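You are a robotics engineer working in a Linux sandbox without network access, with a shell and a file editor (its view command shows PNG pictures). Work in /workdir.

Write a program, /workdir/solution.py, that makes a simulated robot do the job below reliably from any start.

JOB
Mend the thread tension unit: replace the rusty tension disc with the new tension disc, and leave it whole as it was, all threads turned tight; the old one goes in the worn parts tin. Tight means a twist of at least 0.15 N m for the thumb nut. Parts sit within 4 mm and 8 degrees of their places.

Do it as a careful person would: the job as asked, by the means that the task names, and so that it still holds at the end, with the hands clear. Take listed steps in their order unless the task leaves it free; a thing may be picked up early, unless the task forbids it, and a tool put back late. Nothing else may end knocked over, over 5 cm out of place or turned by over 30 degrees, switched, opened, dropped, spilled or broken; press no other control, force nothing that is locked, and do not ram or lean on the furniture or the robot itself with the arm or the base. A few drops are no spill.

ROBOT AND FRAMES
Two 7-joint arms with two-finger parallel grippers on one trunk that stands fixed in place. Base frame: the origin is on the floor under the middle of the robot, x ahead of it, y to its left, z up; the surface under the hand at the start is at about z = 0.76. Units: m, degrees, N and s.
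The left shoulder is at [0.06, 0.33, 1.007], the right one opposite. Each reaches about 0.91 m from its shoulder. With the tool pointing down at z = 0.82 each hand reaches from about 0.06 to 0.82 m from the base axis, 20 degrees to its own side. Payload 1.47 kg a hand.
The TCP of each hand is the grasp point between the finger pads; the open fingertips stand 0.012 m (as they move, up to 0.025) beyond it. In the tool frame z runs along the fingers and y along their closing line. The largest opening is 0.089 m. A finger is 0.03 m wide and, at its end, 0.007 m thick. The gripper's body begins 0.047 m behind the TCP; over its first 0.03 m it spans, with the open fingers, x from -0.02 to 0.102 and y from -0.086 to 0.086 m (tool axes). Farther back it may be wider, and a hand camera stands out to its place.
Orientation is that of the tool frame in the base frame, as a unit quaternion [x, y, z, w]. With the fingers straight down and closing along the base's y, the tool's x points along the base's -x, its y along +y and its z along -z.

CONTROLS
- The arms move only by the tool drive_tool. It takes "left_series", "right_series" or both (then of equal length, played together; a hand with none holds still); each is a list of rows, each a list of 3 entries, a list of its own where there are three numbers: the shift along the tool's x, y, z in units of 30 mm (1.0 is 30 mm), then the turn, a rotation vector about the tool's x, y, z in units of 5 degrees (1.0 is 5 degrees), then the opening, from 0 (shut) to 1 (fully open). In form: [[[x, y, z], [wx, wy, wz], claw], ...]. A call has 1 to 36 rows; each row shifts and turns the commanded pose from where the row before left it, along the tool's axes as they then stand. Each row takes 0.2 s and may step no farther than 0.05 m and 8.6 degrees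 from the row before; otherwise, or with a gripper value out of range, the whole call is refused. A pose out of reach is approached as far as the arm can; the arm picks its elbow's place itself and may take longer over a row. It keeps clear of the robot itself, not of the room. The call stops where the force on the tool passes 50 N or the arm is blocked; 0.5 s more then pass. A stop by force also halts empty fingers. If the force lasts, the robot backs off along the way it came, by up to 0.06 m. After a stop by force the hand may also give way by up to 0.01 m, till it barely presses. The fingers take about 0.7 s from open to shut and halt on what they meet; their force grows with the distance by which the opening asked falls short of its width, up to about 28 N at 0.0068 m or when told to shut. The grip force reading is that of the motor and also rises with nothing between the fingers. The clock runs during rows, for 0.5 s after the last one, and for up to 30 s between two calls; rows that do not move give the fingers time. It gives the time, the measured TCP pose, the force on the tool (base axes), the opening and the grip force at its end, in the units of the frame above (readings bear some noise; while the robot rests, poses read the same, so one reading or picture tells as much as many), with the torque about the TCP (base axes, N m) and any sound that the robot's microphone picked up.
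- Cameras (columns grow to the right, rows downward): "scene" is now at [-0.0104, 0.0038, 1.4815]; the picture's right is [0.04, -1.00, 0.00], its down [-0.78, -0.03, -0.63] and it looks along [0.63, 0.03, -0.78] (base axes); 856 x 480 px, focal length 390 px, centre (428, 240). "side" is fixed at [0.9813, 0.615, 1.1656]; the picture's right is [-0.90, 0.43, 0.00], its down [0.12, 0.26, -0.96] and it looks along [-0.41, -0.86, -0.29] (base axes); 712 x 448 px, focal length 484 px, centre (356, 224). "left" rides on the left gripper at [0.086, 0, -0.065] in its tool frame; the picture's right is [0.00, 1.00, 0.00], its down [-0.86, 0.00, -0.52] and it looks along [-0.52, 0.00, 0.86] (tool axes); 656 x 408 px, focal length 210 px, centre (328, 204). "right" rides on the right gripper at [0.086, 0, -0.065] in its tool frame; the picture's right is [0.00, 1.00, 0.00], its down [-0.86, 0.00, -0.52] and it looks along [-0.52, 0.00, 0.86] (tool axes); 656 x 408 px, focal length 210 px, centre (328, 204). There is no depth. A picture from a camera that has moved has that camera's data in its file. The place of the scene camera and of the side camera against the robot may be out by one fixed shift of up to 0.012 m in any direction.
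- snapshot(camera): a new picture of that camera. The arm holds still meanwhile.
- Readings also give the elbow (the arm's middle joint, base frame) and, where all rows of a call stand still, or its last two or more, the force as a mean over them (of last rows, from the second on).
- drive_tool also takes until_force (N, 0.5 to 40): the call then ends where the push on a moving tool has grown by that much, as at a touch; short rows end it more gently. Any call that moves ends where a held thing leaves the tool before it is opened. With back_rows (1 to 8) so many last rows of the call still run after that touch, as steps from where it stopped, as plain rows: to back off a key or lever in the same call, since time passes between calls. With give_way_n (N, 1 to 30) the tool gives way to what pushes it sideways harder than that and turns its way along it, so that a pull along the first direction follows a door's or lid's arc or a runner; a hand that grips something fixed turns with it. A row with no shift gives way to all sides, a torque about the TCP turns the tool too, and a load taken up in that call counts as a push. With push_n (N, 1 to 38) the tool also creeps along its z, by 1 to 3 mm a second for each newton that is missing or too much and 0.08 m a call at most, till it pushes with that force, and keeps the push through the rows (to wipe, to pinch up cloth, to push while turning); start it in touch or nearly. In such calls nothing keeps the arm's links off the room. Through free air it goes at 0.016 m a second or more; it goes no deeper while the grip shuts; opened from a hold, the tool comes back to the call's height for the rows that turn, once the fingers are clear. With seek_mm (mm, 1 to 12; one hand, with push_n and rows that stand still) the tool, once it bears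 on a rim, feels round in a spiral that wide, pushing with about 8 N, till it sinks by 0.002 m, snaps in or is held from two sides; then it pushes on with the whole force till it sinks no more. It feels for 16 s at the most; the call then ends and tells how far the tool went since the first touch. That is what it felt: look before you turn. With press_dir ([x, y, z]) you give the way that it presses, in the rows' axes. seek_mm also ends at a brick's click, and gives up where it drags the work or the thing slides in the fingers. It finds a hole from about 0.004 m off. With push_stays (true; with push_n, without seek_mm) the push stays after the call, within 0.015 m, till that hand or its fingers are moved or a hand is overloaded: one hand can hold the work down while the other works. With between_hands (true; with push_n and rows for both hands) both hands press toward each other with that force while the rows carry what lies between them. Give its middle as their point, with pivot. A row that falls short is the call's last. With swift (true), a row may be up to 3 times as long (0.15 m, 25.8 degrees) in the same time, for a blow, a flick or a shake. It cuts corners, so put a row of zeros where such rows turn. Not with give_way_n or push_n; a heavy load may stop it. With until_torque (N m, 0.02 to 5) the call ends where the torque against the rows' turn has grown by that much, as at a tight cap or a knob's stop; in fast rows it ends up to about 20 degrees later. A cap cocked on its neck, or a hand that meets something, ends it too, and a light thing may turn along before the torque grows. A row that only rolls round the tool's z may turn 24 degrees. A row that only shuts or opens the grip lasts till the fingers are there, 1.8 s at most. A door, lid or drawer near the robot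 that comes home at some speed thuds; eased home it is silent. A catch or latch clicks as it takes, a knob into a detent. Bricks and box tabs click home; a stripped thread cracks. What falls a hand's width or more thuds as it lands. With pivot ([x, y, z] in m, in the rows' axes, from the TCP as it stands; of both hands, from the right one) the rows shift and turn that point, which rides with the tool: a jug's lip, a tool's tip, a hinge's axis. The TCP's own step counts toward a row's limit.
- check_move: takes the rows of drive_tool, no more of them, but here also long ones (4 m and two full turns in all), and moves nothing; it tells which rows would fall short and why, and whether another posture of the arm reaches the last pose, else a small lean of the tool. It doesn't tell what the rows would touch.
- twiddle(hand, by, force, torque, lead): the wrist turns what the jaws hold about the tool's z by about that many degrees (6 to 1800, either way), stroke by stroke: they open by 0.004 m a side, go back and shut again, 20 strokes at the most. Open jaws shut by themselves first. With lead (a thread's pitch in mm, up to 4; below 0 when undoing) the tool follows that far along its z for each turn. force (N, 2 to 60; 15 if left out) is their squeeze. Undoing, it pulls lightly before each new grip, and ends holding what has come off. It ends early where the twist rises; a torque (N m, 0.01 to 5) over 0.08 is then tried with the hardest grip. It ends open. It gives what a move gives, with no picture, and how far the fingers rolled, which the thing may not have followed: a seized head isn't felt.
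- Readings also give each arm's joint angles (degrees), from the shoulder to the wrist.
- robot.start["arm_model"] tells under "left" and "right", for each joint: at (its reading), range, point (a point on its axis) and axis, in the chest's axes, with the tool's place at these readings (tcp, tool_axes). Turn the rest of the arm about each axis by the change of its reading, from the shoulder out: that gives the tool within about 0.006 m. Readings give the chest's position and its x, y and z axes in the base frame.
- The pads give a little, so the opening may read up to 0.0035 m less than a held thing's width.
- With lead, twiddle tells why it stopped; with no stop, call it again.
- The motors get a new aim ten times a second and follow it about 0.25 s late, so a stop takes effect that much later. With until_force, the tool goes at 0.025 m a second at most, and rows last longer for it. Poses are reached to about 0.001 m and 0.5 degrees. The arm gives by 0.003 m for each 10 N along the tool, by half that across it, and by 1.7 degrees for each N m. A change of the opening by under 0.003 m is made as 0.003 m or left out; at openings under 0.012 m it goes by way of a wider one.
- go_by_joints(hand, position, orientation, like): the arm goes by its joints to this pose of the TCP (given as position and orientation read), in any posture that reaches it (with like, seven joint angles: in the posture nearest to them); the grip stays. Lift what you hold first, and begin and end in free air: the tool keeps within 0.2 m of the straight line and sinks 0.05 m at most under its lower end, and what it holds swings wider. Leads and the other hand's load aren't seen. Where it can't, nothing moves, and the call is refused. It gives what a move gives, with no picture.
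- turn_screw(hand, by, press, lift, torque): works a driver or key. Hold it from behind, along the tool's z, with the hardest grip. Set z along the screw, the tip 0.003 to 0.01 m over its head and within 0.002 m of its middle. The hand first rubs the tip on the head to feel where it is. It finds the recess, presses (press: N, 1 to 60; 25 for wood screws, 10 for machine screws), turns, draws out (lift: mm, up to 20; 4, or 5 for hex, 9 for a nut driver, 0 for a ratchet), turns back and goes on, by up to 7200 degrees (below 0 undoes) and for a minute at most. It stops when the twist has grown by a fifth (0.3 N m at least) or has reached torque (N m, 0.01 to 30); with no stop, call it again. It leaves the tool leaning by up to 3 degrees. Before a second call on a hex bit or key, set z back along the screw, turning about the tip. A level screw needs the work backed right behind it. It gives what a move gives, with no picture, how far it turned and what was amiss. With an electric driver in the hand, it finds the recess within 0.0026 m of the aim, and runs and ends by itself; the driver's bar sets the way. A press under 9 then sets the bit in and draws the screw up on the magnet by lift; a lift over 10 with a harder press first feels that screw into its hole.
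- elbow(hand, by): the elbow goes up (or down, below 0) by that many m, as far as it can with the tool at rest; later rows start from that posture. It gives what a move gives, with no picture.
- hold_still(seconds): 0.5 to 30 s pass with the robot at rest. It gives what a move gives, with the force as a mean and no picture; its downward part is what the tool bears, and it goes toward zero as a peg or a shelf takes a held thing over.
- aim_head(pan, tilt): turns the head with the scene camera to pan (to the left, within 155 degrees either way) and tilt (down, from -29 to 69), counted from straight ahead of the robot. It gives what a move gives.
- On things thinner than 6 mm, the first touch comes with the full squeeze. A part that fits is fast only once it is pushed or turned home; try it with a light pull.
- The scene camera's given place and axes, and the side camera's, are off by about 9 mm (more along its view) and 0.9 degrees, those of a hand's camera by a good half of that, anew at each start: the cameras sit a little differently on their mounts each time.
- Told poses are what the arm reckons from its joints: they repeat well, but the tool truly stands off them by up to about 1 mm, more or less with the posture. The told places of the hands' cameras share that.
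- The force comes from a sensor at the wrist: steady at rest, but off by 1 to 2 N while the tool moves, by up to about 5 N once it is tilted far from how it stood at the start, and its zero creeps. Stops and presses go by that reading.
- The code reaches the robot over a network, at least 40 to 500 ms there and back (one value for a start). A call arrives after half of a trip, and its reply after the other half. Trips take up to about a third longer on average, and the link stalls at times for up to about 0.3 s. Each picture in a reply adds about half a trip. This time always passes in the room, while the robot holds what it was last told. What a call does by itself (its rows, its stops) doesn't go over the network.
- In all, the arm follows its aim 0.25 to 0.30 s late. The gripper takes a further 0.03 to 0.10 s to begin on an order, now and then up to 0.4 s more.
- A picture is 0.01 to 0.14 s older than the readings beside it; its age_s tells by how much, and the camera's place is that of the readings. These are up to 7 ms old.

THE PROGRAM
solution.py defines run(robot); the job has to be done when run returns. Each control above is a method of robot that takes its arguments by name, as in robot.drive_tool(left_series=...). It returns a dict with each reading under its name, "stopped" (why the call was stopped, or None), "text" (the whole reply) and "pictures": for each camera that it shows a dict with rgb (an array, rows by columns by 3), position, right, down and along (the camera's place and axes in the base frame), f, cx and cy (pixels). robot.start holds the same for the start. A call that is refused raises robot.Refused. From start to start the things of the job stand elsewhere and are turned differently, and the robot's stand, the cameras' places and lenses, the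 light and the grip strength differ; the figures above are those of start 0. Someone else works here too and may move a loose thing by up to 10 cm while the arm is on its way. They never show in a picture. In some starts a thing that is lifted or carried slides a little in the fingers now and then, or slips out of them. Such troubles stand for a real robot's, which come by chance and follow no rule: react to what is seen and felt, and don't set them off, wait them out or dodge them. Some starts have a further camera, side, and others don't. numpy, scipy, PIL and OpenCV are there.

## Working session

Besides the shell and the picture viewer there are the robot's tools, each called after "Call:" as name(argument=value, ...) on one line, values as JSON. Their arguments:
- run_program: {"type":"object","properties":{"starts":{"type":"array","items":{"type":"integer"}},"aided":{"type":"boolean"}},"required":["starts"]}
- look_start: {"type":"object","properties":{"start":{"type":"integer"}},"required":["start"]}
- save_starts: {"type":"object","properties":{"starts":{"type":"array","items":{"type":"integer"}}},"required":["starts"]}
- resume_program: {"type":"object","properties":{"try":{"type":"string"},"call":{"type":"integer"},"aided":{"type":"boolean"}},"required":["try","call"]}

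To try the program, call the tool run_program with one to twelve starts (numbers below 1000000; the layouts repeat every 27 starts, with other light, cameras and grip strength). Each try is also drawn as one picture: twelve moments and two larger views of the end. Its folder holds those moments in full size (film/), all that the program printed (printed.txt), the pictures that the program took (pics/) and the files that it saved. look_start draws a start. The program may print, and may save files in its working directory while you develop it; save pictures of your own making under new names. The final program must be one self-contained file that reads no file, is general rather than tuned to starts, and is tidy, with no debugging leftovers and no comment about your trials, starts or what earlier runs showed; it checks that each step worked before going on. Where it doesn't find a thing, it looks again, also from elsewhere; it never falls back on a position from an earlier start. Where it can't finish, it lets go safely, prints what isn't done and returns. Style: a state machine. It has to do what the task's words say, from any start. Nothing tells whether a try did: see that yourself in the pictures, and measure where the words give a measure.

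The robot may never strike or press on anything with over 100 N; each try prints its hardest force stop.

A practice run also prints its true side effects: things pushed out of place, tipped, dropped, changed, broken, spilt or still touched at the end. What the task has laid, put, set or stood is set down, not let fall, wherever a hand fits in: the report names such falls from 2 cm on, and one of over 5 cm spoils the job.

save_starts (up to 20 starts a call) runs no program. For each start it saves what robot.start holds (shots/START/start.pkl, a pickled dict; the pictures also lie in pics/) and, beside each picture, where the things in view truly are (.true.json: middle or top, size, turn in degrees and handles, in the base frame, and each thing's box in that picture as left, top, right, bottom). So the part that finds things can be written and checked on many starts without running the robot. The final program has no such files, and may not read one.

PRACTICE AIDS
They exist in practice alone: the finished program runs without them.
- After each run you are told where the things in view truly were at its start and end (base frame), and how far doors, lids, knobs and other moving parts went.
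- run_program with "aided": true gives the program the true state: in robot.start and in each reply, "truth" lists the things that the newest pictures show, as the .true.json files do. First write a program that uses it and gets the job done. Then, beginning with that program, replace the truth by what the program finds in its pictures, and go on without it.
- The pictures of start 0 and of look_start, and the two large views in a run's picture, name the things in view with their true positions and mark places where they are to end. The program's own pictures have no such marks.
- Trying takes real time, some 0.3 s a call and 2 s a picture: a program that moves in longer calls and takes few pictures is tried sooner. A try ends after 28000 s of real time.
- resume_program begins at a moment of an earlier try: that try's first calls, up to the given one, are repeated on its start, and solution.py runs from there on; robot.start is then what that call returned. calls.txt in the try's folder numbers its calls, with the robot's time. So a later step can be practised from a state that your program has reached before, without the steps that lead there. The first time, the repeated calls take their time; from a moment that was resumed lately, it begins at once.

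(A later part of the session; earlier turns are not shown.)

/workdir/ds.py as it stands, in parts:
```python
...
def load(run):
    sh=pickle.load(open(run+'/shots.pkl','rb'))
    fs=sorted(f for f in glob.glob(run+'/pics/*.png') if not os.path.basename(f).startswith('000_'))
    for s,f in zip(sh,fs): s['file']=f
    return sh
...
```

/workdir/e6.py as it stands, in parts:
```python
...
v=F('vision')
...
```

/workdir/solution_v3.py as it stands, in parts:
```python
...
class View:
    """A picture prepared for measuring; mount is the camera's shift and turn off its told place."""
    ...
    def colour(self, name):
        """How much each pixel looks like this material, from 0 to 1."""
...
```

Call:
run_program(starts=[124,125,126,127,128,129,130,131,132,133,134,135])

```text
start 124: the program ran to its end; ended at 451 s after 202 calls; force stops 0; side effects: none; picture: runs/034_start124/film.png
truly, at the start (base frame, m): tension block middle [0.73, -0.166, 0.796], turned -76.0 degrees; new tension disc middle [0.622, -0.297, 0.764], turned 152.0 degrees; brass pressure disc middle [0.73, -0.166, 0.803], turned -76.0 degrees; tension spring middle [0.73, -0.166, 0.812], turned -76.0 degrees; thumb nut middle [0.73, -0.166, 0.83], turned -76.0 degrees; rusty tension disc middle [0.73, -0.166, 0.795], turned -76.0 degrees; worn parts tin top [0.594, 0.036, 0.764], turned -89.0 degrees; worn parts tin middle [0.594, 0.036, 0.771], turned -89.0 degrees; felt offcut middle [0.738, 0.04, 0.765], turned -20.0 degrees; scrap tray middle [0.75, 0.04, 0.775], turned -90.0 degrees; felt offcut middle [0.765, 0.074, 0.765], turned -90.0 degrees; felt offcut middle [0.762, 0.006, 0.765], turned 50.0 degrees; reverse button middle [0.95, -0.033, 0.978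], slid to -0.0 (shut 0.0, open 0.003); start stop button middle [0.95, -0.033, 0.942], slid to -0.0 (shut 0.0, open 0.003); bobbin cover middle [0.923, -0.04, 0.829], slid to 0.0 (shut 0.0, open 0.034)
truly, at the end (base frame, m): tension block middle [0.73, -0.166, 0.796], turned -76.0 degrees; new tension disc middle [0.729, -0.165, 0.795], turned 134.0 degrees; brass pressure disc middle [0.73, -0.166, 0.803], turned -77.0 degrees; tension spring middle [0.729, -0.165, 0.812], turned -78.0 degrees; thumb nut middle [0.73, -0.166, 0.83], turned -13.0 degrees; rusty tension disc middle [0.595, 0.036, 0.768], turned -45.0 degrees; worn parts tin top [0.594, 0.036, 0.764], turned -89.0 degrees; worn parts tin middle [0.594, 0.036, 0.771], turned -89.0 degrees; felt offcut middle [0.762, 0.006, 0.765], turned 50.0 degrees; felt offcut middle [0.738, 0.04, 0.765], turned -20.0 degrees; scrap tray middle [0.75, 0.04, 0.775], turned -90.0 degrees; power switch middle [0.905, -0.289, 0.796], slid to 0.0 (shut 0.0, open 0.022); reverse button middle [0.95, -0.033, 0.978], slid to -0.0 (shut 0.0, open 0.003); start stop button middle [0.95, -0.033, 0.942], slid to -0.0 (shut 0.0, open 0.003); bobbin winder lever middle [0.987, -0.258, 1.043], slid to -0.0 (shut 0.0, open 0.02); presser foot lever middle [0.97, -0.088, 0.909], turned to -0.0 degrees (shut 0.0, open 55.0)
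truly, parts that move: reverse button slides from 0 (shut) to 3 (open) mm: -0 at the start, -0 to -0 on the way, -0 at the end; start stop button slides from 0 (shut) to 3 (open) mm: -0 at the start, -0 to -0 on the way, -0 at the end; bobbin cover slides from 0 (shut) to 34 (open) mm: 0 at the start, 0 to 0 on the way, 0 at the end; stitch length dial turns from -60 (shut) to 60 (open) degrees: -20 at the start, -20 to -20 on the way, -20 at the end; stitch pattern dial turns from -60 (shut) to 60 (open) degrees: -60 at the start, -60 to -60 on the way, -60 at the end; bobbin winder lever slides from 0 (shut) to 20 (open) mm: -0 at the start, -0 to -0 on the way, -0 at the end; bobbin winder shaft turns from 0 (shut) to 360 (open) degrees: 0 at the start, 0 to 0 on the way, 0 at the end; power switch slides from 0 (shut) to 22 (open) mm: 0 at the start, 0 to 0 on the way, 0 at the end
GRASP: the new disc is not in the fingers
The tension unit is mended.

start 125: the program ran to its end; ended at 1889 s after 1566 calls; force stops 0; side effects: none; picture: runs/034_start125/film.png
truly, at the start (base frame, m): tension block middle [0.654, -0.149, 0.796], turned -92.0 degrees; new tension disc middle [0.519, 0.065, 0.764], turned -138.0 degrees; brass pressure disc middle [0.654, -0.149, 0.803], turned -92.0 degrees; tension spring middle [0.654, -0.149, 0.812], turned -92.0 degrees; thumb nut middle [0.654, -0.149, 0.83], turned -92.0 degrees; rusty tension disc middle [0.654, -0.149, 0.795], turned -92.0 degrees; worn parts tin top [0.635, -0.003, 0.764], turned -140.0 degrees; worn parts tin middle [0.635, -0.003, 0.771], turned -140.0 degrees
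truly, at the end (base frame, m): tension block middle [0.656, -0.148, 0.796], turned -91.0 degrees; new tension disc middle [0.519, 0.065, 0.764], turned -138.0 degrees; brass pressure disc middle [0.656, -0.148, 0.803], turned -88.0 degrees; tension spring middle [0.578, -0.247, 0.77], turned -92.0 degrees; thumb nut middle [0.654, -0.266, 0.767], turned -47.0 degrees; rusty tension disc middle [0.656, -0.148, 0.795], turned -92.0 degrees; worn parts tin top [0.635, -0.003, 0.764], turned -140.0 degrees; worn parts tin middle [0.635, -0.003, 0.771], turned -140.0 degrees; stitch length dial middle [0.894, -0.199, 0.978], turned to -20.0 degrees (shut -60.0, open 60.0); stitch pattern dial middle [0.894, -0.199, 0.895], turned to -60.0 degrees (shut -60.0, open 60.0); power switch middle [0.855, -0.189, 0.796], slid to 0.0 (shut 0.0, open 0.022); bobbin winder lever middle [0.937, -0.158, 1.043], slid to -0.0 (shut 0.0, open 0.02); bobbin winder shaft middle [0.945, -0.21, 1.039], turned to 0.0 degrees (shut 0.0, open 360.0); felt offcut middle [0.712, 0.106, 0.765], turned 50.0 degrees; felt patch middle [0.82, -0.365, 0.761], turned -85.0 degrees; felt offcut middle [0.688, 0.14, 0.765], turned -20.0 degrees
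truly, parts that move: stitch length dial turns from -60 (shut) to 60 (open) degrees: -20 at the start, -20 to -20 on the way, -20 at the end; stitch pattern dial turns from -60 (shut) to 60 (open) degrees: -60 at the start, -60 to -60 on the way, -60 at the end; bobbin winder shaft turns from 0 (shut) to 360 (open) degrees: 0 at the start, 0 to 0 on the way, 0 at the end; handwheel turns from 0 (shut) to 360 (open) degrees: -0 at the start, -0 to -0 on the way, -0 at the end; bobbin winder lever slides from 0 (shut) to 20 (open) mm: -0 at the start, -0 to -0 on the way, -0 at the end; power switch slides from 0 (shut) to 22 (open) mm: 0 at the start, 0 to 0 on the way, 0 at the end; accessory drawer slides from 0 (shut) to 65 (open) mm: 0 at the start, 0 to 0 on the way, 0 at the end; bobbin cover slides from 0 (shut) to 34 (open) mm: 0 at the start, 0 to 0 on the way, 0 at the end
MEASURE: the views of the tension unit do not agree
MEASURE: the views of the tension unit do not agree
TAKE_OFF: the rusty disc clings to the pressure disc
TAKE_OFF: the rusty disc clings to the pressure disc
TAKE_OFF: the rusty disc clings to the pressure disc
TAKE_OFF: the rusty disc clings to the pressure disc
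TAKE_OFF: the rusty disc clings to the pressure disc
TAKE_OFF: the rusty disc clings to the pressure disc
TAKE_OFF: the rusty disc clings to the pressure disc
TAKE_OFF: the rusty disc clings to the pressure disc
TAKE_OFF: the rusty disc clings to the pressure disc
TAKE_OFF: the rusty disc clings to the pressure disc
TAKE_OFF: the rusty disc clings to the pressure disc
TAKE_OFF: the rusty disc clings to the pressure disc
TAKE_OFF: the rusty disc clings to the pressure disc
TAKE_OFF: the rusty disc clings to the pressure disc
TAKE_OFF: the rusty disc clings to the pressure disc
TAKE_OFF: the rusty disc clings to the pressure disc
TAKE_OFF: the rusty disc clings to the pressure disc
TAKE_OFF: the rusty disc clings to the pressure disc
TAKE_OFF: the rusty disc clings to the pressure disc
TAKE_OFF: the rusty disc clings to the pressure disc
TAKE_OFF: the rusty disc clings to the pressure disc
TAKE_OFF: the rusty disc clings to the pressure disc
TAKE_OFF: the rusty disc clings to the pressure disc
TAKE_OFF: the rusty disc clings to the pressure disc
TAKE_OFF: the rusty disc clings to the pressure disc
TAKE_OFF: the rusty disc clings to the pressure disc
Stopped: too many steps have failed. Not done: put the rusty disc in the tin, fit the new disc, fit the pressure disc, fit the spring, fit the thumb nut, tighten the thumb nut.

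start 126: the program ran to its end; ended at 407 s after 196 calls; force stops 0; side effects: none; picture: runs/034_start126/film.png
truly, at the start (base frame, m): tension block middle [0.681, 0.069, 0.796], turned -51.0 degrees; new tension disc middle [0.65, -0.057, 0.764], turned -133.0 degrees; brass pressure disc middle [0.681, 0.069, 0.803], turned -51.0 degrees; tension spring middle [0.681, 0.069, 0.812], turned -51.0 degrees; thumb nut middle [0.681, 0.069, 0.83], turned -51.0 degrees; rusty tension disc middle [0.681, 0.069, 0.795], turned -51.0 degrees; worn parts tin top [0.56, 0.116, 0.764], turned -80.0 degrees; worn parts tin middle [0.56, 0.116, 0.771], turned -80.0 degrees; felt offcut middle [0.688, 0.24, 0.765], turned -20.0 degrees; scrap tray middle [0.7, 0.24, 0.775], turned -90.0 degrees; felt offcut middle [0.712, 0.206, 0.765], turned 50.0 degrees; felt offcut middle [0.715, 0.274, 0.765], turned -90.0 degrees
truly, at the end (base frame, m): tension block middle [0.675, 0.071, 0.796], turned -52.0 degrees; new tension disc middle [0.675, 0.07, 0.795], turned -102.0 degrees; brass pressure disc middle [0.675, 0.071, 0.803], turned -52.0 degrees; tension spring middle [0.675, 0.07, 0.812], turned -64.0 degrees; thumb nut middle [0.675, 0.071, 0.83], turned -138.0 degrees; rusty tension disc middle [0.561, 0.116, 0.768], turned -70.0 degrees; worn parts tin top [0.56, 0.116, 0.764], turned -80.0 degrees; worn parts tin middle [0.56, 0.116, 0.771], turned -80.0 degrees; felt offcut middle [0.712, 0.206, 0.765], turned 50.0 degrees; felt offcut middle [0.688, 0.24, 0.765], turned -20.0 degrees; scrap tray middle [0.7, 0.24, 0.775], turned -90.0 degrees; felt offcut middle [0.715, 0.274, 0.765], turned -90.0 degrees; speed slider middle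 [0.895, 0.05, 0.983], slid to 0.0 (shut 0.0, open 0.04); reverse button middle [0.9, 0.167, 0.978], slid to -0.0 (shut 0.0, open 0.003); start stop button middle [0.9, 0.167, 0.942], slid to -0.0 (shut 0.0, open 0.003); bobbin cover middle [0.873, 0.16, 0.829], slid to 0.0 (shut 0.0, open 0.034)
truly, parts that move: reverse button slides from 0 (shut) to 3 (open) mm: -0 at the start, -0 to -0 on the way, -0 at the end; start stop button slides from 0 (shut) to 3 (open) mm: -0 at the start, -0 to -0 on the way, -0 at the end; bobbin cover slides from 0 (shut) to 34 (open) mm: 0 at the start, 0 to 0 on the way, 0 at the end; speed slider slides from 0 (shut) to 40 (open) mm: 0 at the start, 0 to 0 on the way, 0 at the end; accessory drawer slides from 0 (shut) to 65 (open) mm: 0 at the start, 0 to 0 on the way, 0 at the end; presser foot lever turns from 0 (shut) to 55 (open) degrees: -0 at the start, -0 to -0 on the way, -0 at the end; power switch slides from 0 (shut) to 22 (open) mm: 0 at the start, 0 to 0 on the way, 0 at the end; stitch pattern dial turns from -60 (shut) to 60 (open) degrees: -60 at the start, -60 to -60 on the way, -60 at the end
The tension unit is mended.

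start 127: the program ran to its end; ended at 750 s after 359 calls; force stops 0; side effects: none; picture: runs/034_start127/film.png
truly, at the start (base frame, m): tension block middle [0.61, -0.14, 0.796], turned -60.0 degrees; new tension disc middle [0.64, 0.006, 0.764], turned -115.0 degrees; brass pressure disc middle [0.61, -0.14, 0.803], turned -60.0 degrees; tension spring middle [0.61, -0.14, 0.812], turned -60.0 degrees; thumb nut middle [0.61, -0.14, 0.83], turned -60.0 degrees; rusty tension disc middle [0.61, -0.14, 0.795], turned -60.0 degrees; worn parts tin top [0.542, -0.003, 0.764], turned 4.0 degrees; worn parts tin middle [0.542, -0.003, 0.771], turned 4.0 degrees; felt offcut middle [0.688, 0.14, 0.765], turned -20.0 degrees; scrap tray middle [0.7, 0.14, 0.775], turned -90.0 degrees; felt offcut middle [0.712, 0.106, 0.765], turned 50.0 degrees
truly, at the end (base frame, m): tension block middle [0.608, -0.142, 0.796], turned -60.0 degrees; new tension disc middle [0.607, -0.142, 0.795], turned -155.0 degrees; brass pressure disc middle [0.608, -0.142, 0.803], turned 156.0 degrees; tension spring middle [0.607, -0.143, 0.812], turned -63.0 degrees; thumb nut middle [0.608, -0.142, 0.83], turned -21.0 degrees; rusty tension disc middle [0.542, -0.004, 0.768], turned -104.0 degrees; worn parts tin top [0.542, -0.003, 0.764], turned 4.0 degrees; worn parts tin middle [0.542, -0.003, 0.771], turned 4.0 degrees; stitch length dial middle [0.894, -0.199, 0.978], turned to -20.0 degrees (shut -60.0, open 60.0); stitch pattern dial middle [0.894, -0.199, 0.895], turned to -60.0 degrees (shut -60.0, open 60.0); power switch middle [0.855, -0.189, 0.796], slid to 0.0 (shut 0.0, open 0.022); speed slider middle [0.895, -0.05, 0.983], slid to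 0.0 (shut 0.0, open 0.04); felt offcut middle [0.712, 0.106, 0.765], turned 50.0 degrees; bobbin winder lever middle [0.937, -0.158, 1.043], slid to -0.0 (shut 0.0, open 0.02); felt offcut middle [0.688, 0.14, 0.765], turned -20.0 degrees; felt patch middle [0.82, -0.365, 0.761], turned -85.0 degrees
truly, parts that move: stitch length dial turns from -60 (shut) to 60 (open) degrees: -20 at the start, -20 to -20 on the way, -20 at the end; stitch pattern dial turns from -60 (shut) to 60 (open) degrees: -60 at the start, -60 to -60 on the way, -60 at the end; handwheel turns from 0 (shut) to 360 (open) degrees: -0 at the start, -0 to -0 on the way, -0 at the end; bobbin winder lever slides from 0 (shut) to 20 (open) mm: -0 at the start, -0 to -0 on the way, -0 at the end; power switch slides from 0 (shut) to 22 (open) mm: 0 at the start, 0 to 0 on the way, 0 at the end; speed slider slides from 0 (shut) to 40 (open) mm: 0 at the start, 0 to 0 on the way, 0 at the end; accessory drawer slides from 0 (shut) to 65 (open) mm: 0 at the start, 0 to 0 on the way, 0 at the end; lint roller drum turns from 0 (shut) to 360 (open) degrees: 0 at the start, 0 to 0 on the way, 0 at the end
PUT_ASIDE: the thumb nut is not in the fingers
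GRASP: the pressure disc is not in the fingers
The tension unit is mended.

start 128: the program ran to its end; ended at 380 s after 184 calls; force stops 0; side effects: none; picture: runs/034_start128/film.png
truly, at the start (base frame, m): tension block middle [0.559, -0.028, 0.796], turned -78.0 degrees; new tension disc middle [0.536, -0.146, 0.764], turned 112.0 degrees; brass pressure disc middle [0.559, -0.028, 0.803], turned -78.0 degrees; tension spring middle [0.559, -0.028, 0.812], turned -78.0 degrees; thumb nut middle [0.559, -0.028, 0.83], turned -78.0 degrees; rusty tension disc middle [0.559, -0.028, 0.795], turned -78.0 degrees; worn parts tin top [0.529, 0.178, 0.764], turned -77.0 degrees; worn parts tin middle [0.529, 0.178, 0.771], turned -77.0 degrees; felt offcut middle [0.638, 0.19, 0.765], turned -20.0 degrees; scrap tray middle [0.65, 0.19, 0.775], turned -90.0 degrees; felt offcut middle [0.665, 0.224, 0.765], turned -90.0 degrees; felt offcut middle [0.662, 0.156, 0.765], turned 50.0 degrees; stitch length dial middle [0.844, -0.149, 0.978], turned to -20.0 degrees (shut -60.0, open 60.0); reverse button middle [0.85, 0.117, 0.978], slid to -0.0 (shut 0.0, open 0.003); start stop button middle [0.85, 0.117, 0.942], slid to -0.0 (shut 0.0, open 0.003); bobbin cover middle [0.823, 0.11, 0.829], slid to 0.0 (shut 0.0, open 0.034)
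truly, at the end (base frame, m): tension block middle [0.555, -0.027, 0.796], turned -76.0 degrees; new tension disc middle [0.555, -0.028, 0.795], turned 111.0 degrees; brass pressure disc middle [0.555, -0.027, 0.803], turned -74.0 degrees; tension spring middle [0.554, -0.028, 0.812], turned -73.0 degrees; thumb nut middle [0.555, -0.027, 0.83], turned -62.0 degrees; rusty tension disc middle [0.531, 0.178, 0.768], turned -53.0 degrees; worn parts tin top [0.529, 0.178, 0.764], turned -77.0 degrees; worn parts tin middle [0.529, 0.178, 0.771], turned -77.0 degrees; stitch length dial middle [0.844, -0.149, 0.978], turned to -20.0 degrees (shut -60.0, open 60.0); speed slider middle [0.845, 0.0, 0.983], slid to 0.0 (shut 0.0, open 0.04); felt offcut middle [0.662, 0.156, 0.765], turned 50.0 degrees; stitch pattern dial middle [0.844, -0.149, 0.895], turned to -60.0 degrees (shut -60.0, open 60.0); felt offcut middle [0.638, 0.19, 0.765], turned -20.0 degrees; power switch middle [0.805, -0.139, 0.796], slid to 0.0 (shut 0.0, open 0.022); scrap tray middle [0.65, 0.19, 0.775], turned -90.0 degrees; bobbin winder lever middle [0.887, -0.108, 1.043], slid to -0.0 (shut 0.0, open 0.02)
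truly, parts that move: stitch length dial turns from -60 (shut) to 60 (open) degrees: -20 at the start, -20 to -20 on the way, -20 at the end; reverse button slides from 0 (shut) to 3 (open) mm: -0 at the start, -0 to -0 on the way, -0 at the end; start stop button slides from 0 (shut) to 3 (open) mm: -0 at the start, -0 to -0 on the way, -0 at the end; bobbin cover slides from 0 (shut) to 34 (open) mm: 0 at the start, 0 to 0 on the way, 0 at the end; stitch pattern dial turns from -60 (shut) to 60 (open) degrees: -60 at the start, -60 to -60 on the way, -60 at the end; speed slider slides from 0 (shut) to 40 (open) mm: 0 at the start, 0 to 0 on the way, 0 at the end; handwheel turns from 0 (shut) to 360 (open) degrees: -0 at the start, -0 to -0 on the way, -0 at the end; bobbin winder shaft turns from 0 (shut) to 360 (open) degrees: 0 at the start, 0 to 0 on the way, 0 at the end
The tension unit is mended.

start 129: the program ran to its end; ended at 493 s after 229 calls; force stops 0; side effects: none; picture: runs/034_start129/film.png
truly, at the start (base frame, m): tension block middle [0.619, -0.069, 0.796], turned -147.0 degrees; new tension disc middle [0.505, -0.105, 0.764], turned 25.0 degrees; brass pressure disc middle [0.619, -0.069, 0.803], turned -147.0 degrees; tension spring middle [0.619, -0.069, 0.812], turned -147.0 degrees; thumb nut middle [0.619, -0.069, 0.83], turned -147.0 degrees; rusty tension disc middle [0.619, -0.069, 0.795], turned -147.0 degrees; worn parts tin top [0.455, 0.097, 0.764], turned 3.0 degrees; stitch length dial middle [0.794, -0.199, 0.978], turned to -20.0 degrees (shut -60.0, open 60.0); stitch pattern dial middle [0.794, -0.199, 0.895], turned to -60.0 degrees (shut -60.0, open 60.0); worn parts tin middle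 [0.455, 0.097, 0.771], turned 3.0 degrees; bobbin winder shaft middle [0.845, -0.21, 1.039], turned to 0.0 degrees (shut 0.0, open 360.0); handwheel middle [0.855, -0.269, 0.975], turned to -0.0 degrees (shut 0.0, open 360.0); felt patch middle [0.72, -0.365, 0.761], turned -85.0 degrees; bobbin winder lever middle [0.837, -0.158, 1.043], slid to -0.0 (shut 0.0, open 0.02); power switch middle [0.755, -0.189, 0.796], slid to 0.0 (shut 0.0, open 0.022); felt offcut middle [0.588, 0.14, 0.765], turned -20.0 degrees
truly, at the end (base frame, m): tension block middle [0.619, -0.071, 0.796], turned -148.0 degrees; new tension disc middle [0.619, -0.071, 0.795], turned -125.0 degrees; brass pressure disc middle [0.619, -0.07, 0.803], turned -136.0 degrees; tension spring middle [0.619, -0.071, 0.812], turned -151.0 degrees; thumb nut middle [0.619, -0.071, 0.83], turned 77.0 degrees; rusty tension disc middle [0.455, 0.097, 0.768], turned 5.0 degrees; worn parts tin top [0.455, 0.097, 0.764], turned 3.0 degrees; speed slider middle [0.795, -0.05, 0.983], slid to 0.0 (shut 0.0, open 0.04); stitch length dial middle [0.794, -0.199, 0.978], turned to -20.0 degrees (shut -60.0, open 60.0); stitch pattern dial middle [0.794, -0.199, 0.895], turned to -60.0 degrees (shut -60.0, open 60.0); bobbin winder lever middle [0.837, -0.158, 1.043], slid to -0.0 (shut 0.0, open 0.02); worn parts tin middle [0.455, 0.097, 0.771], turned 3.0 degrees; power switch middle [0.755, -0.189, 0.796], slid to 0.0 (shut 0.0, open 0.022); reverse button middle [0.8, 0.067, 0.978], slid to -0.0 (shut 0.0, open 0.003); bobbin winder shaft middle [0.845, -0.21, 1.039], turned to 0.0 degrees (shut 0.0, open 360.0); felt offcut middle [0.612, 0.106, 0.765], turned 50.0 degrees
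truly, parts that move: stitch length dial turns from -60 (shut) to 60 (open) degrees: -20 at the start, -20 to -20 on the way, -20 at the end; stitch pattern dial turns from -60 (shut) to 60 (open) degrees: -60 at the start, -60 to -60 on the way, -60 at the end; bobbin winder shaft turns from 0 (shut) to 360 (open) degrees: 0 at the start, 0 to 0 on the way, 0 at the end; handwheel turns from 0 (shut) to 360 (open) degrees: -0 at the start, -0 to -0 on the way, -0 at the end; bobbin winder lever slides from 0 (shut) to 20 (open) mm: -0 at the start, -0 to -0 on the way, -0 at the end; power switch slides from 0 (shut) to 22 (open) mm: 0 at the start, 0 to 0 on the way, 0 at the end; speed slider slides from 0 (shut) to 40 (open) mm: 0 at the start, 0 to 0 on the way, 0 at the end; presser foot lever turns from 0 (shut) to 55 (open) degrees: -0 at the start, -0 to -0 on the way, -0 at the end
PUT_ASIDE: the thumb nut is not in the fingers
The tension unit is mended.

start 130: the program ran to its end; ended at 386 s after 203 calls; force stops 0; side effects: none; picture: runs/034_start130/film.png
truly, at the start (base frame, m): tension block middle [0.709, -0.168, 0.796], turned -61.0 degrees; new tension disc middle [0.716, -0.04, 0.764], turned -90.0 degrees; brass pressure disc middle [0.709, -0.168, 0.803], turned -61.0 degrees; tension spring middle [0.709, -0.168, 0.812], turned -61.0 degrees; thumb nut middle [0.709, -0.168, 0.83], turned -61.0 degrees; rusty tension disc middle [0.709, -0.168, 0.795], turned -61.0 degrees; worn parts tin top [0.578, 0.048, 0.764], turned -73.0 degrees; worn parts tin middle [0.578, 0.048, 0.771], turned -73.0 degrees
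truly, at the end (base frame, m): tension block middle [0.708, -0.168, 0.796], turned -61.0 degrees; new tension disc middle [0.708, -0.168, 0.795], turned -110.0 degrees; brass pressure disc middle [0.708, -0.168, 0.803], turned -59.0 degrees; thumb nut middle [0.708, -0.168, 0.83], turned -7.0 degrees; rusty tension disc middle [0.58, 0.049, 0.768], turned -13.0 degrees; worn parts tin top [0.578, 0.048, 0.764], turned -73.0 degrees; stitch length dial middle [0.894, -0.249, 0.978], turned to -20.0 degrees (shut -60.0, open 60.0); worn parts tin middle [0.578, 0.048, 0.771], turned -73.0 degrees; felt offcut middle [0.712, 0.056, 0.765], turned 50.0 degrees; reverse button middle [0.9, 0.017, 0.978], slid to -0.0 (shut 0.0, open 0.003); presser foot lever middle [0.92, -0.038, 0.909], turned to -0.0 degrees (shut 0.0, open 55.0); start stop button middle [0.9, 0.017, 0.942], slid to -0.0 (shut 0.0, open 0.003); accessory drawer middle [0.892, -0.11, 0.788], slid to 0.0 (shut 0.0, open 0.065); sewing machine middle [0.95, -0.12, 0.927], turned -90.0 degrees; handwheel middle [0.955, -0.32, 0.975], turned to -0.0 degrees (shut 0.0, open 360.0); felt offcut middle [0.688, 0.09, 0.765], turned -20.0 degrees
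truly, parts that move: stitch length dial turns from -60 (shut) to 60 (open) degrees: -20 at the start, -20 to -20 on the way, -20 at the end; stitch pattern dial turns from -60 (shut) to 60 (open) degrees: -60 at the start, -60 to -60 on the way, -60 at the end; handwheel turns from 0 (shut) to 360 (open) degrees: -0 at the start, -0 to -0 on the way, -0 at the end; speed slider slides from 0 (shut) to 40 (open) mm: 0 at the start, 0 to 0 on the way, 0 at the end; power switch slides from 0 (shut) to 22 (open) mm: 0 at the start, 0 to 0 on the way, 0 at the end; presser foot lever turns from 0 (shut) to 55 (open) degrees: -0 at the start, -0 to -0 on the way, -0 at the end; accessory drawer slides from 0 (shut) to 65 (open) mm: 0 at the start, 0 to 0 on the way, 0 at the end; reverse button slides from 0 (shut) to 3 (open) mm: -0 at the start, -0 to -0 on the way, -0 at the end
The tension unit is mended.

start 131: the program ran to its end; ended at 477 s after 207 calls; force stops 0; side effects: none; picture: runs/034_start131/film.png
truly, at the start (base frame, m): tension block middle [0.654, -0.054, 0.796], turned -160.0 degrees; new tension disc middle [0.697, -0.259, 0.764], turned -132.0 degrees; brass pressure disc middle [0.654, -0.054, 0.803], turned -160.0 degrees; tension spring middle [0.654, -0.054, 0.812], turned -160.0 degrees; thumb nut middle [0.654, -0.054, 0.83], turned -160.0 degrees; rusty tension disc middle [0.654, -0.054, 0.795], turned -160.0 degrees; worn parts tin top [0.622, 0.111, 0.764], turned -53.0 degrees; worn parts tin middle [0.622, 0.111, 0.771], turned -53.0 degrees; felt offcut middle [0.738, 0.09, 0.765], turned -20.0 degrees; scrap tray middle [0.75, 0.09, 0.775], turned -90.0 degrees; felt offcut middle [0.765,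 0.124, 0.765], turned -90.0 degrees; felt offcut middle [0.762, 0.056, 0.765], turned 50.0 degrees
truly, at the end (base frame, m): tension block middle [0.654, -0.055, 0.796], turned -160.0 degrees; new tension disc middle [0.655, -0.054, 0.795], turned -133.0 degrees; brass pressure disc middle [0.655, -0.054, 0.803], turned -159.0 degrees; thumb nut middle [0.654, -0.055, 0.83], turned 177.0 degrees; rusty tension disc middle [0.622, 0.112, 0.768], turned 121.0 degrees; worn parts tin top [0.622, 0.111, 0.764], turned -53.0 degrees; worn parts tin middle [0.622, 0.111, 0.771], turned -53.0 degrees; felt offcut middle [0.762, 0.056, 0.765], turned 50.0 degrees; felt offcut middle [0.738, 0.09, 0.765], turned -20.0 degrees; scrap tray middle [0.75, 0.09, 0.775], turned -90.0 degrees; felt offcut middle [0.765, 0.124, 0.765], turned -90.0 degrees; reverse button middle [0.95, 0.017, 0.978], slid to -0.0 (shut 0.0, open 0.003); stitch length dial middle [0.944, -0.249, 0.978], turned to -20.0 degrees (shut -60.0, open 60.0); start stop button middle [0.95, 0.017, 0.942], slid to -0.0 (shut 0.0, open 0.003); bobbin cover middle [0.923, 0.01, 0.829], slid to 0.0 (shut 0.0, open 0.034); stitch pattern dial middle [0.944, -0.249, 0.895], turned to -60.0 degrees (shut -60.0, open 60.0)
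truly, parts that move: stitch length dial turns from -60 (shut) to 60 (open) degrees: -20 at the start, -20 to -20 on the way, -20 at the end; stitch pattern dial turns from -60 (shut) to 60 (open) degrees: -60 at the start, -60 to -60 on the way, -60 at the end; reverse button slides from 0 (shut) to 3 (open) mm: -0 at the start, -0 to -0 on the way, -0 at the end; start stop button slides from 0 (shut) to 3 (open) mm: -0 at the start, -0 to -0 on the way, -0 at the end; bobbin cover slides from 0 (shut) to 34 (open) mm: 0 at the start, 0 to 0 on the way, 0 at the end; presser foot lever turns from 0 (shut) to 55 (open) degrees: -0 at the start, -0 to -0 on the way, -0 at the end; accessory drawer slides from 0 (shut) to 65 (open) mm: 0 at the start, 0 to 0 on the way, 0 at the end; power switch slides from 0 (shut) to 22 (open) mm: 0 at the start, 0 to 0 on the way, 0 at the end
The tension unit is mended.

start 132: the program ran to its end; ended at 427 s after 196 calls; force stops 0; side effects: none; picture: runs/034_start132/film.png
truly, at the start (base frame, m): tension block middle [0.639, -0.015, 0.796], turned -124.0 degrees; new tension disc middle [0.519, -0.05, 0.764], turned -65.0 degrees; brass pressure disc middle [0.639, -0.015, 0.803], turned -124.0 degrees; tension spring middle [0.639, -0.015, 0.812], turned -124.0 degrees; thumb nut middle [0.639, -0.015, 0.83], turned -124.0 degrees; rusty tension disc middle [0.639, -0.015, 0.795], turned -124.0 degrees; worn parts tin top [0.476, 0.103, 0.764], turned -99.0 degrees; worn parts tin middle [0.476, 0.103, 0.771], turned -99.0 degrees; stitch length dial middle [0.794, -0.199, 0.978], turned to -20.0 degrees (shut -60.0, open 60.0); felt offcut middle [0.588, 0.14, 0.765], turned -20.0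 degrees; scrap tray middle [0.6, 0.14, 0.775], turned -90.0 degrees; speed slider middle [0.795, -0.05, 0.983], slid to 0.0 (shut 0.0, open 0.04); felt offcut middle [0.615, 0.174, 0.765], turned -90.0 degrees; stitch pattern dial middle [0.794, -0.199, 0.895], turned to -60.0 degrees (shut -60.0, open 60.0); felt offcut middle [0.612, 0.106, 0.765], turned 50.0 degrees; power switch middle [0.755, -0.189, 0.796], slid to 0.0 (shut 0.0, open 0.022)
truly, at the end (base frame, m): tension block middle [0.637, -0.016, 0.796], turned -123.0 degrees; new tension disc middle [0.637, -0.016, 0.795], turned -85.0 degrees; brass pressure disc middle [0.638, -0.016, 0.803], turned -129.0 degrees; tension spring middle [0.638, -0.016, 0.812], turned -129.0 degrees; thumb nut middle [0.637, -0.016, 0.83], turned -60.0 degrees; rusty tension disc middle [0.477, 0.105, 0.768], turned -118.0 degrees; worn parts tin top [0.476, 0.103, 0.764], turned -99.0 degrees; speed slider middle [0.795, -0.05, 0.983], slid to 0.0 (shut 0.0, open 0.04); stitch length dial middle [0.794, -0.199, 0.978], turned to -20.0 degrees (shut -60.0, open 60.0); reverse button middle [0.8, 0.067, 0.978], slid to -0.0 (shut 0.0, open 0.003); worn parts tin middle [0.476, 0.103, 0.771], turned -99.0 degrees; start stop button middle [0.8, 0.067, 0.942], slid to -0.0 (shut 0.0, open 0.003); felt offcut middle [0.612, 0.106, 0.765], turned 50.0 degrees; stitch pattern dial middle [0.794, -0.199, 0.895], turned to -60.0 degrees (shut -60.0, open 60.0); presser foot lever middle [0.82, 0.012, 0.909], turned to -0.0 degrees (shut 0.0, open 55.0); bobbin winder lever middle [0.837, -0.158, 1.043], slid to -0.0 (shut 0.0, open 0.02)
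truly, parts that move: stitch length dial turns from -60 (shut) to 60 (open) degrees: -20 at the start, -20 to -20 on the way, -20 at the end; speed slider slides from 0 (shut) to 40 (open) mm: 0 at the start, 0 to 0 on the way, 0 at the end; stitch pattern dial turns from -60 (shut) to 60 (open) degrees: -60 at the start, -60 to -60 on the way, -60 at the end; power switch slides from 0 (shut) to 22 (open) mm: 0 at the start, 0 to 0 on the way, 0 at the end; bobbin winder lever slides from 0 (shut) to 20 (open) mm: -0 at the start, -0 to -0 on the way, -0 at the end; bobbin winder shaft turns from 0 (shut) to 360 (open) degrees: 0 at the start, 0 to 0 on the way, 0 at the end; handwheel turns from 0 (shut) to 360 (open) degrees: -0 at the start, -0 to -0 on the way, -0 at the end; reverse button slides from 0 (shut) to 3 (open) mm: -0 at the start, -0 to -0 on the way, -0 at the end
The tension unit is mended.

start 133: the program ran to its end; ended at 391 s after 189 calls; force stops 0; side effects: none; picture: runs/034_start133/film.png
truly, at the start (base frame, m): tension block middle [0.613, -0.075, 0.796], turned -101.0 degrees; new tension disc middle [0.478, -0.051, 0.764], turned -7.0 degrees; brass pressure disc middle [0.613, -0.075, 0.803], turned -101.0 degrees; tension spring middle [0.613, -0.075, 0.812], turned -101.0 degrees; thumb nut middle [0.613, -0.075, 0.83], turned -101.0 degrees; rusty tension disc middle [0.613, -0.075, 0.795], turned -101.0 degrees; worn parts tin top [0.485, 0.18, 0.764], turned -87.0 degrees; worn parts tin middle [0.485, 0.18, 0.771], turned -87.0 degrees; felt offcut middle [0.588, 0.19, 0.765], turned -20.0 degrees; scrap tray middle [0.6, 0.19, 0.775], turned -90.0 degrees; felt offcut middle [0.612,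 0.156, 0.765], turned 50.0 degrees; felt offcut middle [0.615, 0.224, 0.765], turned -90.0 degrees; stitch length dial middle [0.794, -0.149, 0.978], turned to -20.0 degrees (shut -60.0, open 60.0); reverse button middle [0.8, 0.117, 0.978], slid to -0.0 (shut 0.0, open 0.003); start stop button middle [0.8, 0.117, 0.942], slid to -0.0 (shut 0.0, open 0.003); stitch pattern dial middle [0.794, -0.149, 0.895], turned to -60.0 degrees (shut -60.0, open 60.0)
truly, at the end (base frame, m): tension block middle [0.612, -0.076, 0.796], turned -102.0 degrees; new tension disc middle [0.612, -0.075, 0.795], turned -48.0 degrees; brass pressure disc middle [0.613, -0.076, 0.803], turned -100.0 degrees; tension spring middle [0.612, -0.074, 0.812], turned -103.0 degrees; thumb nut middle [0.612, -0.076, 0.83], turned -71.0 degrees; rusty tension disc middle [0.486, 0.179, 0.768], turned -54.0 degrees; worn parts tin top [0.485, 0.18, 0.764], turned -87.0 degrees; stitch length dial middle [0.794, -0.149, 0.978], turned to -20.0 degrees (shut -60.0, open 60.0); stitch pattern dial middle [0.794, -0.149, 0.895], turned to -60.0 degrees (shut -60.0, open 60.0); speed slider middle [0.795, 0.0, 0.983], slid to 0.0 (shut 0.0, open 0.04); power switch middle [0.755, -0.139, 0.796], slid to 0.0 (shut 0.0, open 0.022); bobbin winder lever middle [0.837, -0.108, 1.043], slid to -0.0 (shut 0.0, open 0.02); bobbin winder shaft middle [0.845, -0.16, 1.039], turned to 0.0 degrees (shut 0.0, open 360.0); sewing machine middle [0.85, -0.02, 0.927], turned -90.0 degrees; presser foot lever middle [0.82, 0.062, 0.909], turned to -0.0 degrees (shut 0.0, open 55.0); felt patch middle [0.72, -0.315, 0.761], turned -85.0 degrees
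truly, parts that move: stitch length dial turns from -60 (shut) to 60 (open) degrees: -20 at the start, -20 to -20 on the way, -20 at the end; reverse button slides from 0 (shut) to 3 (open) mm: -0 at the start, -0 to -0 on the way, -0 at the end; start stop button slides from 0 (shut) to 3 (open) mm: -0 at the start, -0 to -0 on the way, -0 at the end; stitch pattern dial turns from -60 (shut) to 60 (open) degrees: -60 at the start, -60 to -60 on the way, -60 at the end; bobbin winder lever slides from 0 (shut) to 20 (open) mm: -0 at the start, -0 to -0 on the way, -0 at the end; bobbin winder shaft turns from 0 (shut) to 360 (open) degrees: 0 at the start, 0 to 0 on the way, 0 at the end; speed slider slides from 0 (shut) to 40 (open) mm: 0 at the start, 0 to 0 on the way, 0 at the end; power switch slides from 0 (shut) to 22 (open) mm: 0 at the start, 0 to 0 on the way, 0 at the end
The tension unit is mended.

start 134: the program ran to its end; ended at 399 s after 201 calls; force stops 0; side effects: none; picture: runs/034_start134/film.png
truly, at the start (base frame, m): tension block middle [0.655, -0.083, 0.796], turned -112.0 degrees; new tension disc middle [0.546, -0.044, 0.764], turned 161.0 degrees; brass pressure disc middle [0.655, -0.083, 0.803], turned -112.0 degrees; tension spring middle [0.655, -0.083, 0.812], turned -112.0 degrees; thumb nut middle [0.655, -0.083, 0.83], turned -112.0 degrees; rusty tension disc middle [0.655, -0.083, 0.795], turned -112.0 degrees; worn parts tin top [0.597, 0.063, 0.764], turned 2.0 degrees; worn parts tin middle [0.597, 0.063, 0.771], turned 2.0 degrees
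truly, at the end (base frame, m): tension block middle [0.654, -0.083, 0.796], turned -114.0 degrees; new tension disc middle [0.655, -0.083, 0.795], turned -18.0 degrees; brass pressure disc middle [0.655, -0.083, 0.803], turned -109.0 degrees; tension spring middle [0.654, -0.083, 0.812], turned -115.0 degrees; thumb nut middle [0.654, -0.083, 0.83], turned -72.0 degrees; rusty tension disc middle [0.597, 0.065, 0.768], turned 44.0 degrees; worn parts tin top [0.597, 0.063, 0.764], turned 2.0 degrees; worn parts tin middle [0.597, 0.063, 0.771], turned 2.0 degrees; stitch length dial middle [0.894, -0.149, 0.978], turned to -20.0 degrees (shut -60.0, open 60.0); stitch pattern dial middle [0.894, -0.149, 0.895], turned to -60.0 degrees (shut -60.0, open 60.0); speed slider middle [0.895, 0.0, 0.983], slid to 0.0 (shut 0.0, open 0.04); power switch middle [0.855, -0.139, 0.796], slid to 0.0 (shut 0.0, open 0.022); bobbin winder lever middle [0.937, -0.108, 1.043], slid to -0.0 (shut 0.0, open 0.02); bobbin winder shaft middle [0.945, -0.16, 1.039], turned to 0.0 degrees (shut 0.0, open 360.0); felt offcut middle [0.712, 0.156, 0.765], turned 50.0 degrees; felt patch middle [0.82, -0.315, 0.761], turned -85.0 degrees
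truly, parts that move: stitch length dial turns from -60 (shut) to 60 (open) degrees: -20 at the start, -20 to -20 on the way, -20 at the end; stitch pattern dial turns from -60 (shut) to 60 (open) degrees: -60 at the start, -60 to -60 on the way, -60 at the end; bobbin winder shaft turns from 0 (shut) to 360 (open) degrees: 0 at the start, 0 to 0 on the way, 0 at the end; handwheel turns from 0 (shut) to 360 (open) degrees: -0 at the start, -0 to -0 on the way, -0 at the end; bobbin winder lever slides from 0 (shut) to 20 (open) mm: -0 at the start, -0 to -0 on the way, -0 at the end; speed slider slides from 0 (shut) to 40 (open) mm: 0 at the start, 0 to 0 on the way, 0 at the end; power switch slides from 0 (shut) to 22 (open) mm: 0 at the start, 0 to 0 on the way, 0 at the end; accessory drawer slides from 0 (shut) to 65 (open) mm: 0 at the start, 0 to 0 on the way, 0 at the end
TAKE_OFF: the pressure disc is not in the fingers
The tension unit is mended.

start 135: the program ran to its end; ended at 371 s after 187 calls; force stops 0; side effects: none; picture: runs/034_start135/film.png
truly, at the start (base frame, m): tension block middle [0.588, -0.108, 0.796], turned -106.0 degrees; new tension disc middle [0.687, -0.087, 0.764], turned -167.0 degrees; brass pressure disc middle [0.588, -0.108, 0.803], turned -106.0 degrees; tension spring middle [0.588, -0.108, 0.812], turned -106.0 degrees; thumb nut middle [0.588, -0.108, 0.83], turned -106.0 degrees; rusty tension disc middle [0.588, -0.108, 0.795], turned -106.0 degrees; worn parts tin top [0.524, 0.05, 0.764], turned -59.0 degrees; worn parts tin middle [0.524, 0.05, 0.771], turned -59.0 degrees; felt offcut middle [0.638, 0.09, 0.765], turned -20.0 degrees; scrap tray middle [0.65, 0.09, 0.775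], turned -90.0 degrees; felt offcut middle [0.665, 0.124, 0.765], turned -90.0 degrees; felt offcut middle [0.662, 0.056, 0.765], turned 50.0 degrees; reverse button middle [0.85, 0.017, 0.978], slid to -0.0 (shut 0.0, open 0.003); stitch length dial middle [0.844, -0.249, 0.978], turned to -20.0 degrees (shut -60.0, open 60.0)
truly, at the end (base frame, m): tension block middle [0.587, -0.109, 0.796], turned -106.0 degrees; new tension disc middle [0.587, -0.109, 0.795], turned -178.0 degrees; brass pressure disc middle [0.587, -0.109, 0.803], turned -107.0 degrees; tension spring middle [0.587, -0.11, 0.812], turned -103.0 degrees; thumb nut middle [0.587, -0.109, 0.83], turned -78.0 degrees; rusty tension disc middle [0.525, 0.051, 0.768], turned -52.0 degrees; worn parts tin top [0.524, 0.05, 0.764], turned -59.0 degrees; worn parts tin middle [0.524, 0.05, 0.771], turned -59.0 degrees; felt offcut middle [0.662, 0.056, 0.765], turned 50.0 degrees; stitch length dial middle [0.844, -0.249, 0.978], turned to -20.0 degrees (shut -60.0, open 60.0); felt offcut middle [0.638, 0.09, 0.765], turned -20.0 degrees; scrap tray middle [0.65, 0.09, 0.775], turned -90.0 degrees; stitch pattern dial middle [0.844, -0.249, 0.895], turned to -60.0 degrees (shut -60.0, open 60.0); power switch middle [0.805, -0.239, 0.796], slid to 0.0 (shut 0.0, open 0.022); reverse button middle [0.85, 0.017, 0.978], slid to -0.0 (shut 0.0, open 0.003); bobbin winder lever middle [0.887, -0.208, 1.043], slid to -0.0 (shut 0.0, open 0.02)
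truly, parts that move: reverse button slides from 0 (shut) to 3 (open) mm: -0 at the start, -0 to -0 on the way, -0 at the end; stitch length dial turns from -60 (shut) to 60 (open) degrees: -20 at the start, -20 to -20 on the way, -20 at the end; bobbin winder shaft turns from 0 (shut) to 360 (open) degrees: 0 at the start, 0 to 0 on the way, 0 at the end; stitch pattern dial turns from -60 (shut) to 60 (open) degrees: -60 at the start, -60 to -60 on the way, -60 at the end; bobbin winder lever slides from 0 (shut) to 20 (open) mm: -0 at the start, -0 to -0 on the way, -0 at the end; handwheel turns from 0 (shut) to 360 (open) degrees: -0 at the start, -0 to -0 on the way, -0 at the end; speed slider slides from 0 (shut) to 40 (open) mm: 0 at the start, 0 to 0 on the way, 0 at the end; power switch slides from 0 (shut) to 22 (open) mm: 0 at the start, 0 to 0 on the way, 0 at the end
The tension unit is mended.
```

```bash
cd /workdir; ls runs/034_start125/pics | grep png | tr '\n' ' ' | cut -c1-900; python3 - <<'E'
import glob,cv2,numpy as np
ps=sorted(p for p in glob.glob('runs/034_start125/pics/*right.png'))
ps.sort(key=lambda p:int(p.split('/')[-1].split('_')[0]))
sel=ps[1:6]+ps[16:23]
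t=[]
for p in sel:
    im=cv2.imread(p)[40:330,128:528].copy(); cv2.putText(im,p.split('/')[-1][:4],(4,20),0,0.7,(0,255,255),2); t.append(im)
cv2.imwrite('sheet.png',np.vstack([np.hstack(t[i:i+4]) for i in range(0,12,4)]))
E
```

```text
000_left.png 000_right.png 000_scene.png 000_side.png 005_scene.png 011_right.png 014_right.png 016_right.png 018_right.png 021_right.png 029_scene.png 035_right.png 038_right.png 040_right.png 042_right.png 045_right.png 053_scene.png 060_right.png 062_right.png 065_right.png 067_right.png 069_right.png 078_right.png 1002_right.png 1009_right.png 1013_right.png 1015_right.png 1017_right.png 1019_right.png 1021_right.png 1023_right.png 1026_right.png 1028_right.png 1030_right.png 1032_right.png 1034_right.png 1036_right.png 1038_right.png 1040_right.png 1042_right.png 1044_right.png 1046_right.png 1048_right.png 1050_right.png 1052_right.png 1059_right.png 1066_right.png 1070_right.png 1072_right.png 1074_right.png 1076_right.png 1078_right.png 1081_right.png 1083_right.png 1085_right.png 1087_right.png 1089_right.png 1091_right.png 1093_right.png 1095_right.png 1097_right.png 1099_right
```

View /workdir/sheet.png

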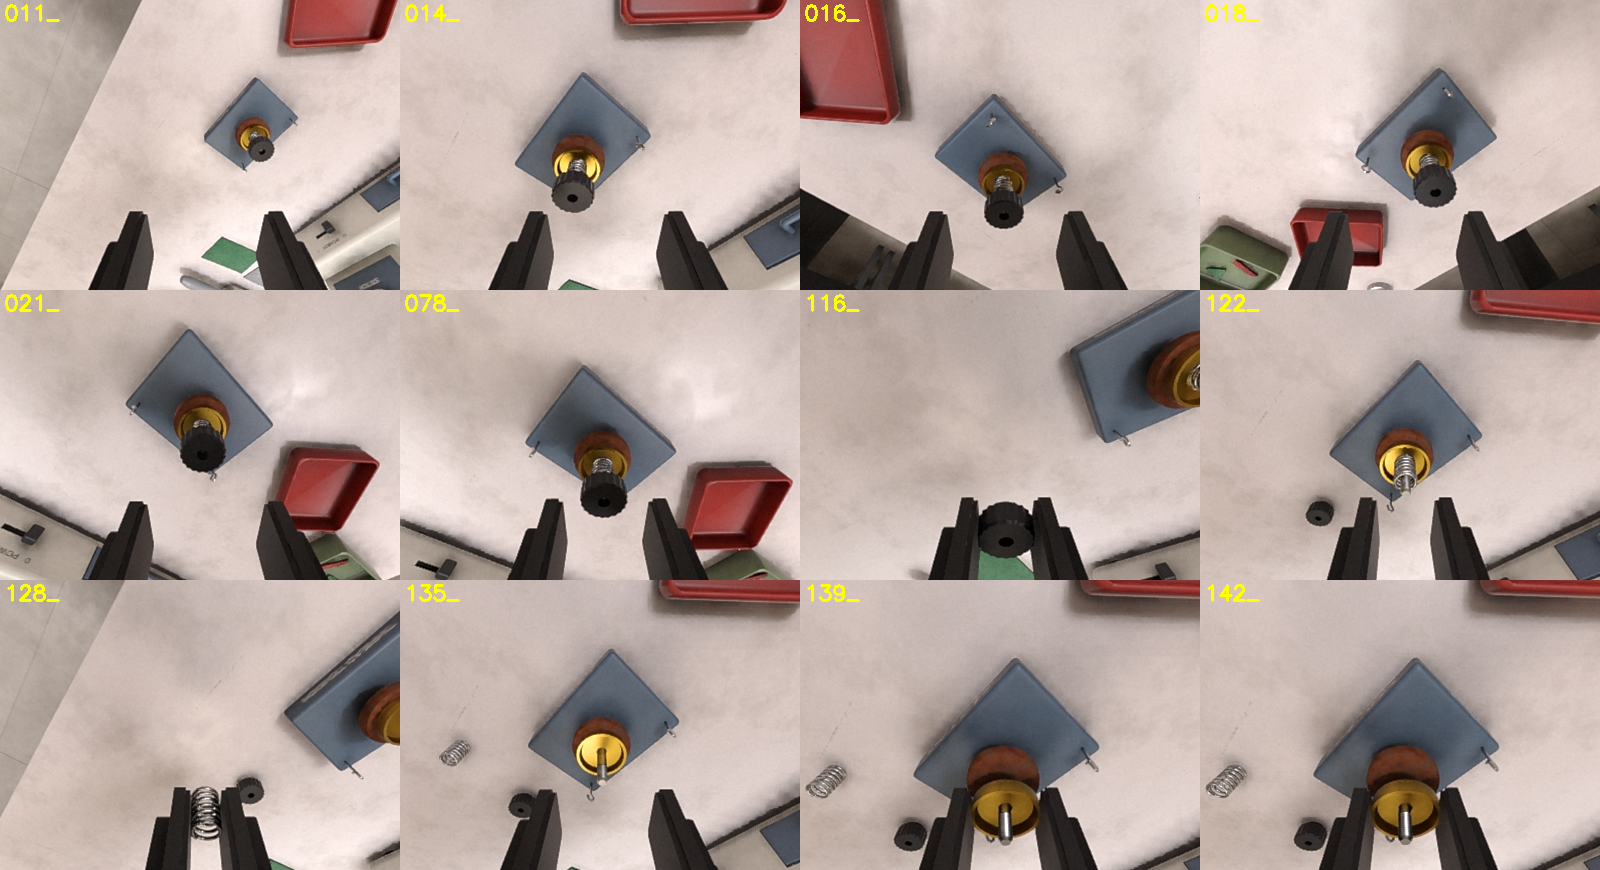

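```bash
cd /workdir; cat runs/034_start125/pics/139_right.json | head -c 600; echo; cat > hues.py <<'E'
import sys,glob,json,cv2,numpy as np
sys.path.insert(0,'/workdir')
import solution_v3 as S
def pic(p):
    d=json.load(open(p[:-4]+'.json')); d={k:(np.array(v) if isinstance(v,list) else v) for k,v in d.items()}
    d['rgb']=cv2.imread(p)[...,::-1].copy(); return d
if __name__=='__main__':
  for n,pts in (('139',dict(rust=[(330,225),(305,235),(352,235)],blue=[(330,170),(280,215),(380,200)],table=[(330,80),(200,150),(450,150)],brass=[(315,262)])),('014',dict(rust=[(308,180)],blue=[(310,140),(270,190)],table=[(200,100),(400,150)]))):
    P=pic(f'runs/034_start125/pics/{n}_right.png'); v=S.View(P); hue=-np.diff(v.tone,axis=2)
    for k,l in pts.items():
        for x,y in l: print(n,k,P['rgb'][y,x],hue[y-2:y+3,x-2:x+3].mean((0,1)).round(2),round(float(v.shade[y,x]),2),round(float(v.colour(k)[y-2:y+3,x-2:x+3].mean()),2))
E
python3 hues.py
```

```text
{"position": [0.5978, -0.0839, 0.9043], "right": [0.7457, 0.6663, 0.0002], "down": [0.5689, -0.6369, 0.5202], "along": [0.3467, -0.3878, -0.8541], "f": 209.8, "cx": 328.0, "cy": 204.0, "age_s": 0.043}
139 rust [81 44 30] [0.49 0.29] -1.23 0.95
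139 rust [76 41 26] [0.49 0.36] -1.32 1.0
139 rust [72 39 26] [0.47 0.29] -1.32 0.92
139 blue [ 79  88 101] [-0.18 -0.16] -0.67 0.73
139 blue [88 92 96] [-0.11 -0.08] -0.63 0.93
139 blue [75 84 97] [-0.19 -0.16] -0.71 0.65
139 table [197 184 180] [-0.01 -0.01] 0.05 1.0
139 table [200 184 175] [0.01 0.01] 0.04 1.0
139 table [210 193 187] [0. 0.] 0.09 1.0
139 brass [159 120  36] [0.19 1.09] -0.66 0.99
014 rust [94 52 36] [0.46 0.3 ] -1.21 0.9
014 blue [ 91 100 113] [-0.17 -0.15] -0.68 0.9
014 blue [ 93  97 103] [-0.12 -0.1 ] -0.73 0.98
014 table [218 200 194] [ 0. -0.] -0.01 1.0
014 table [214 198 193] [-0. -0.] -0.02 1.0
```

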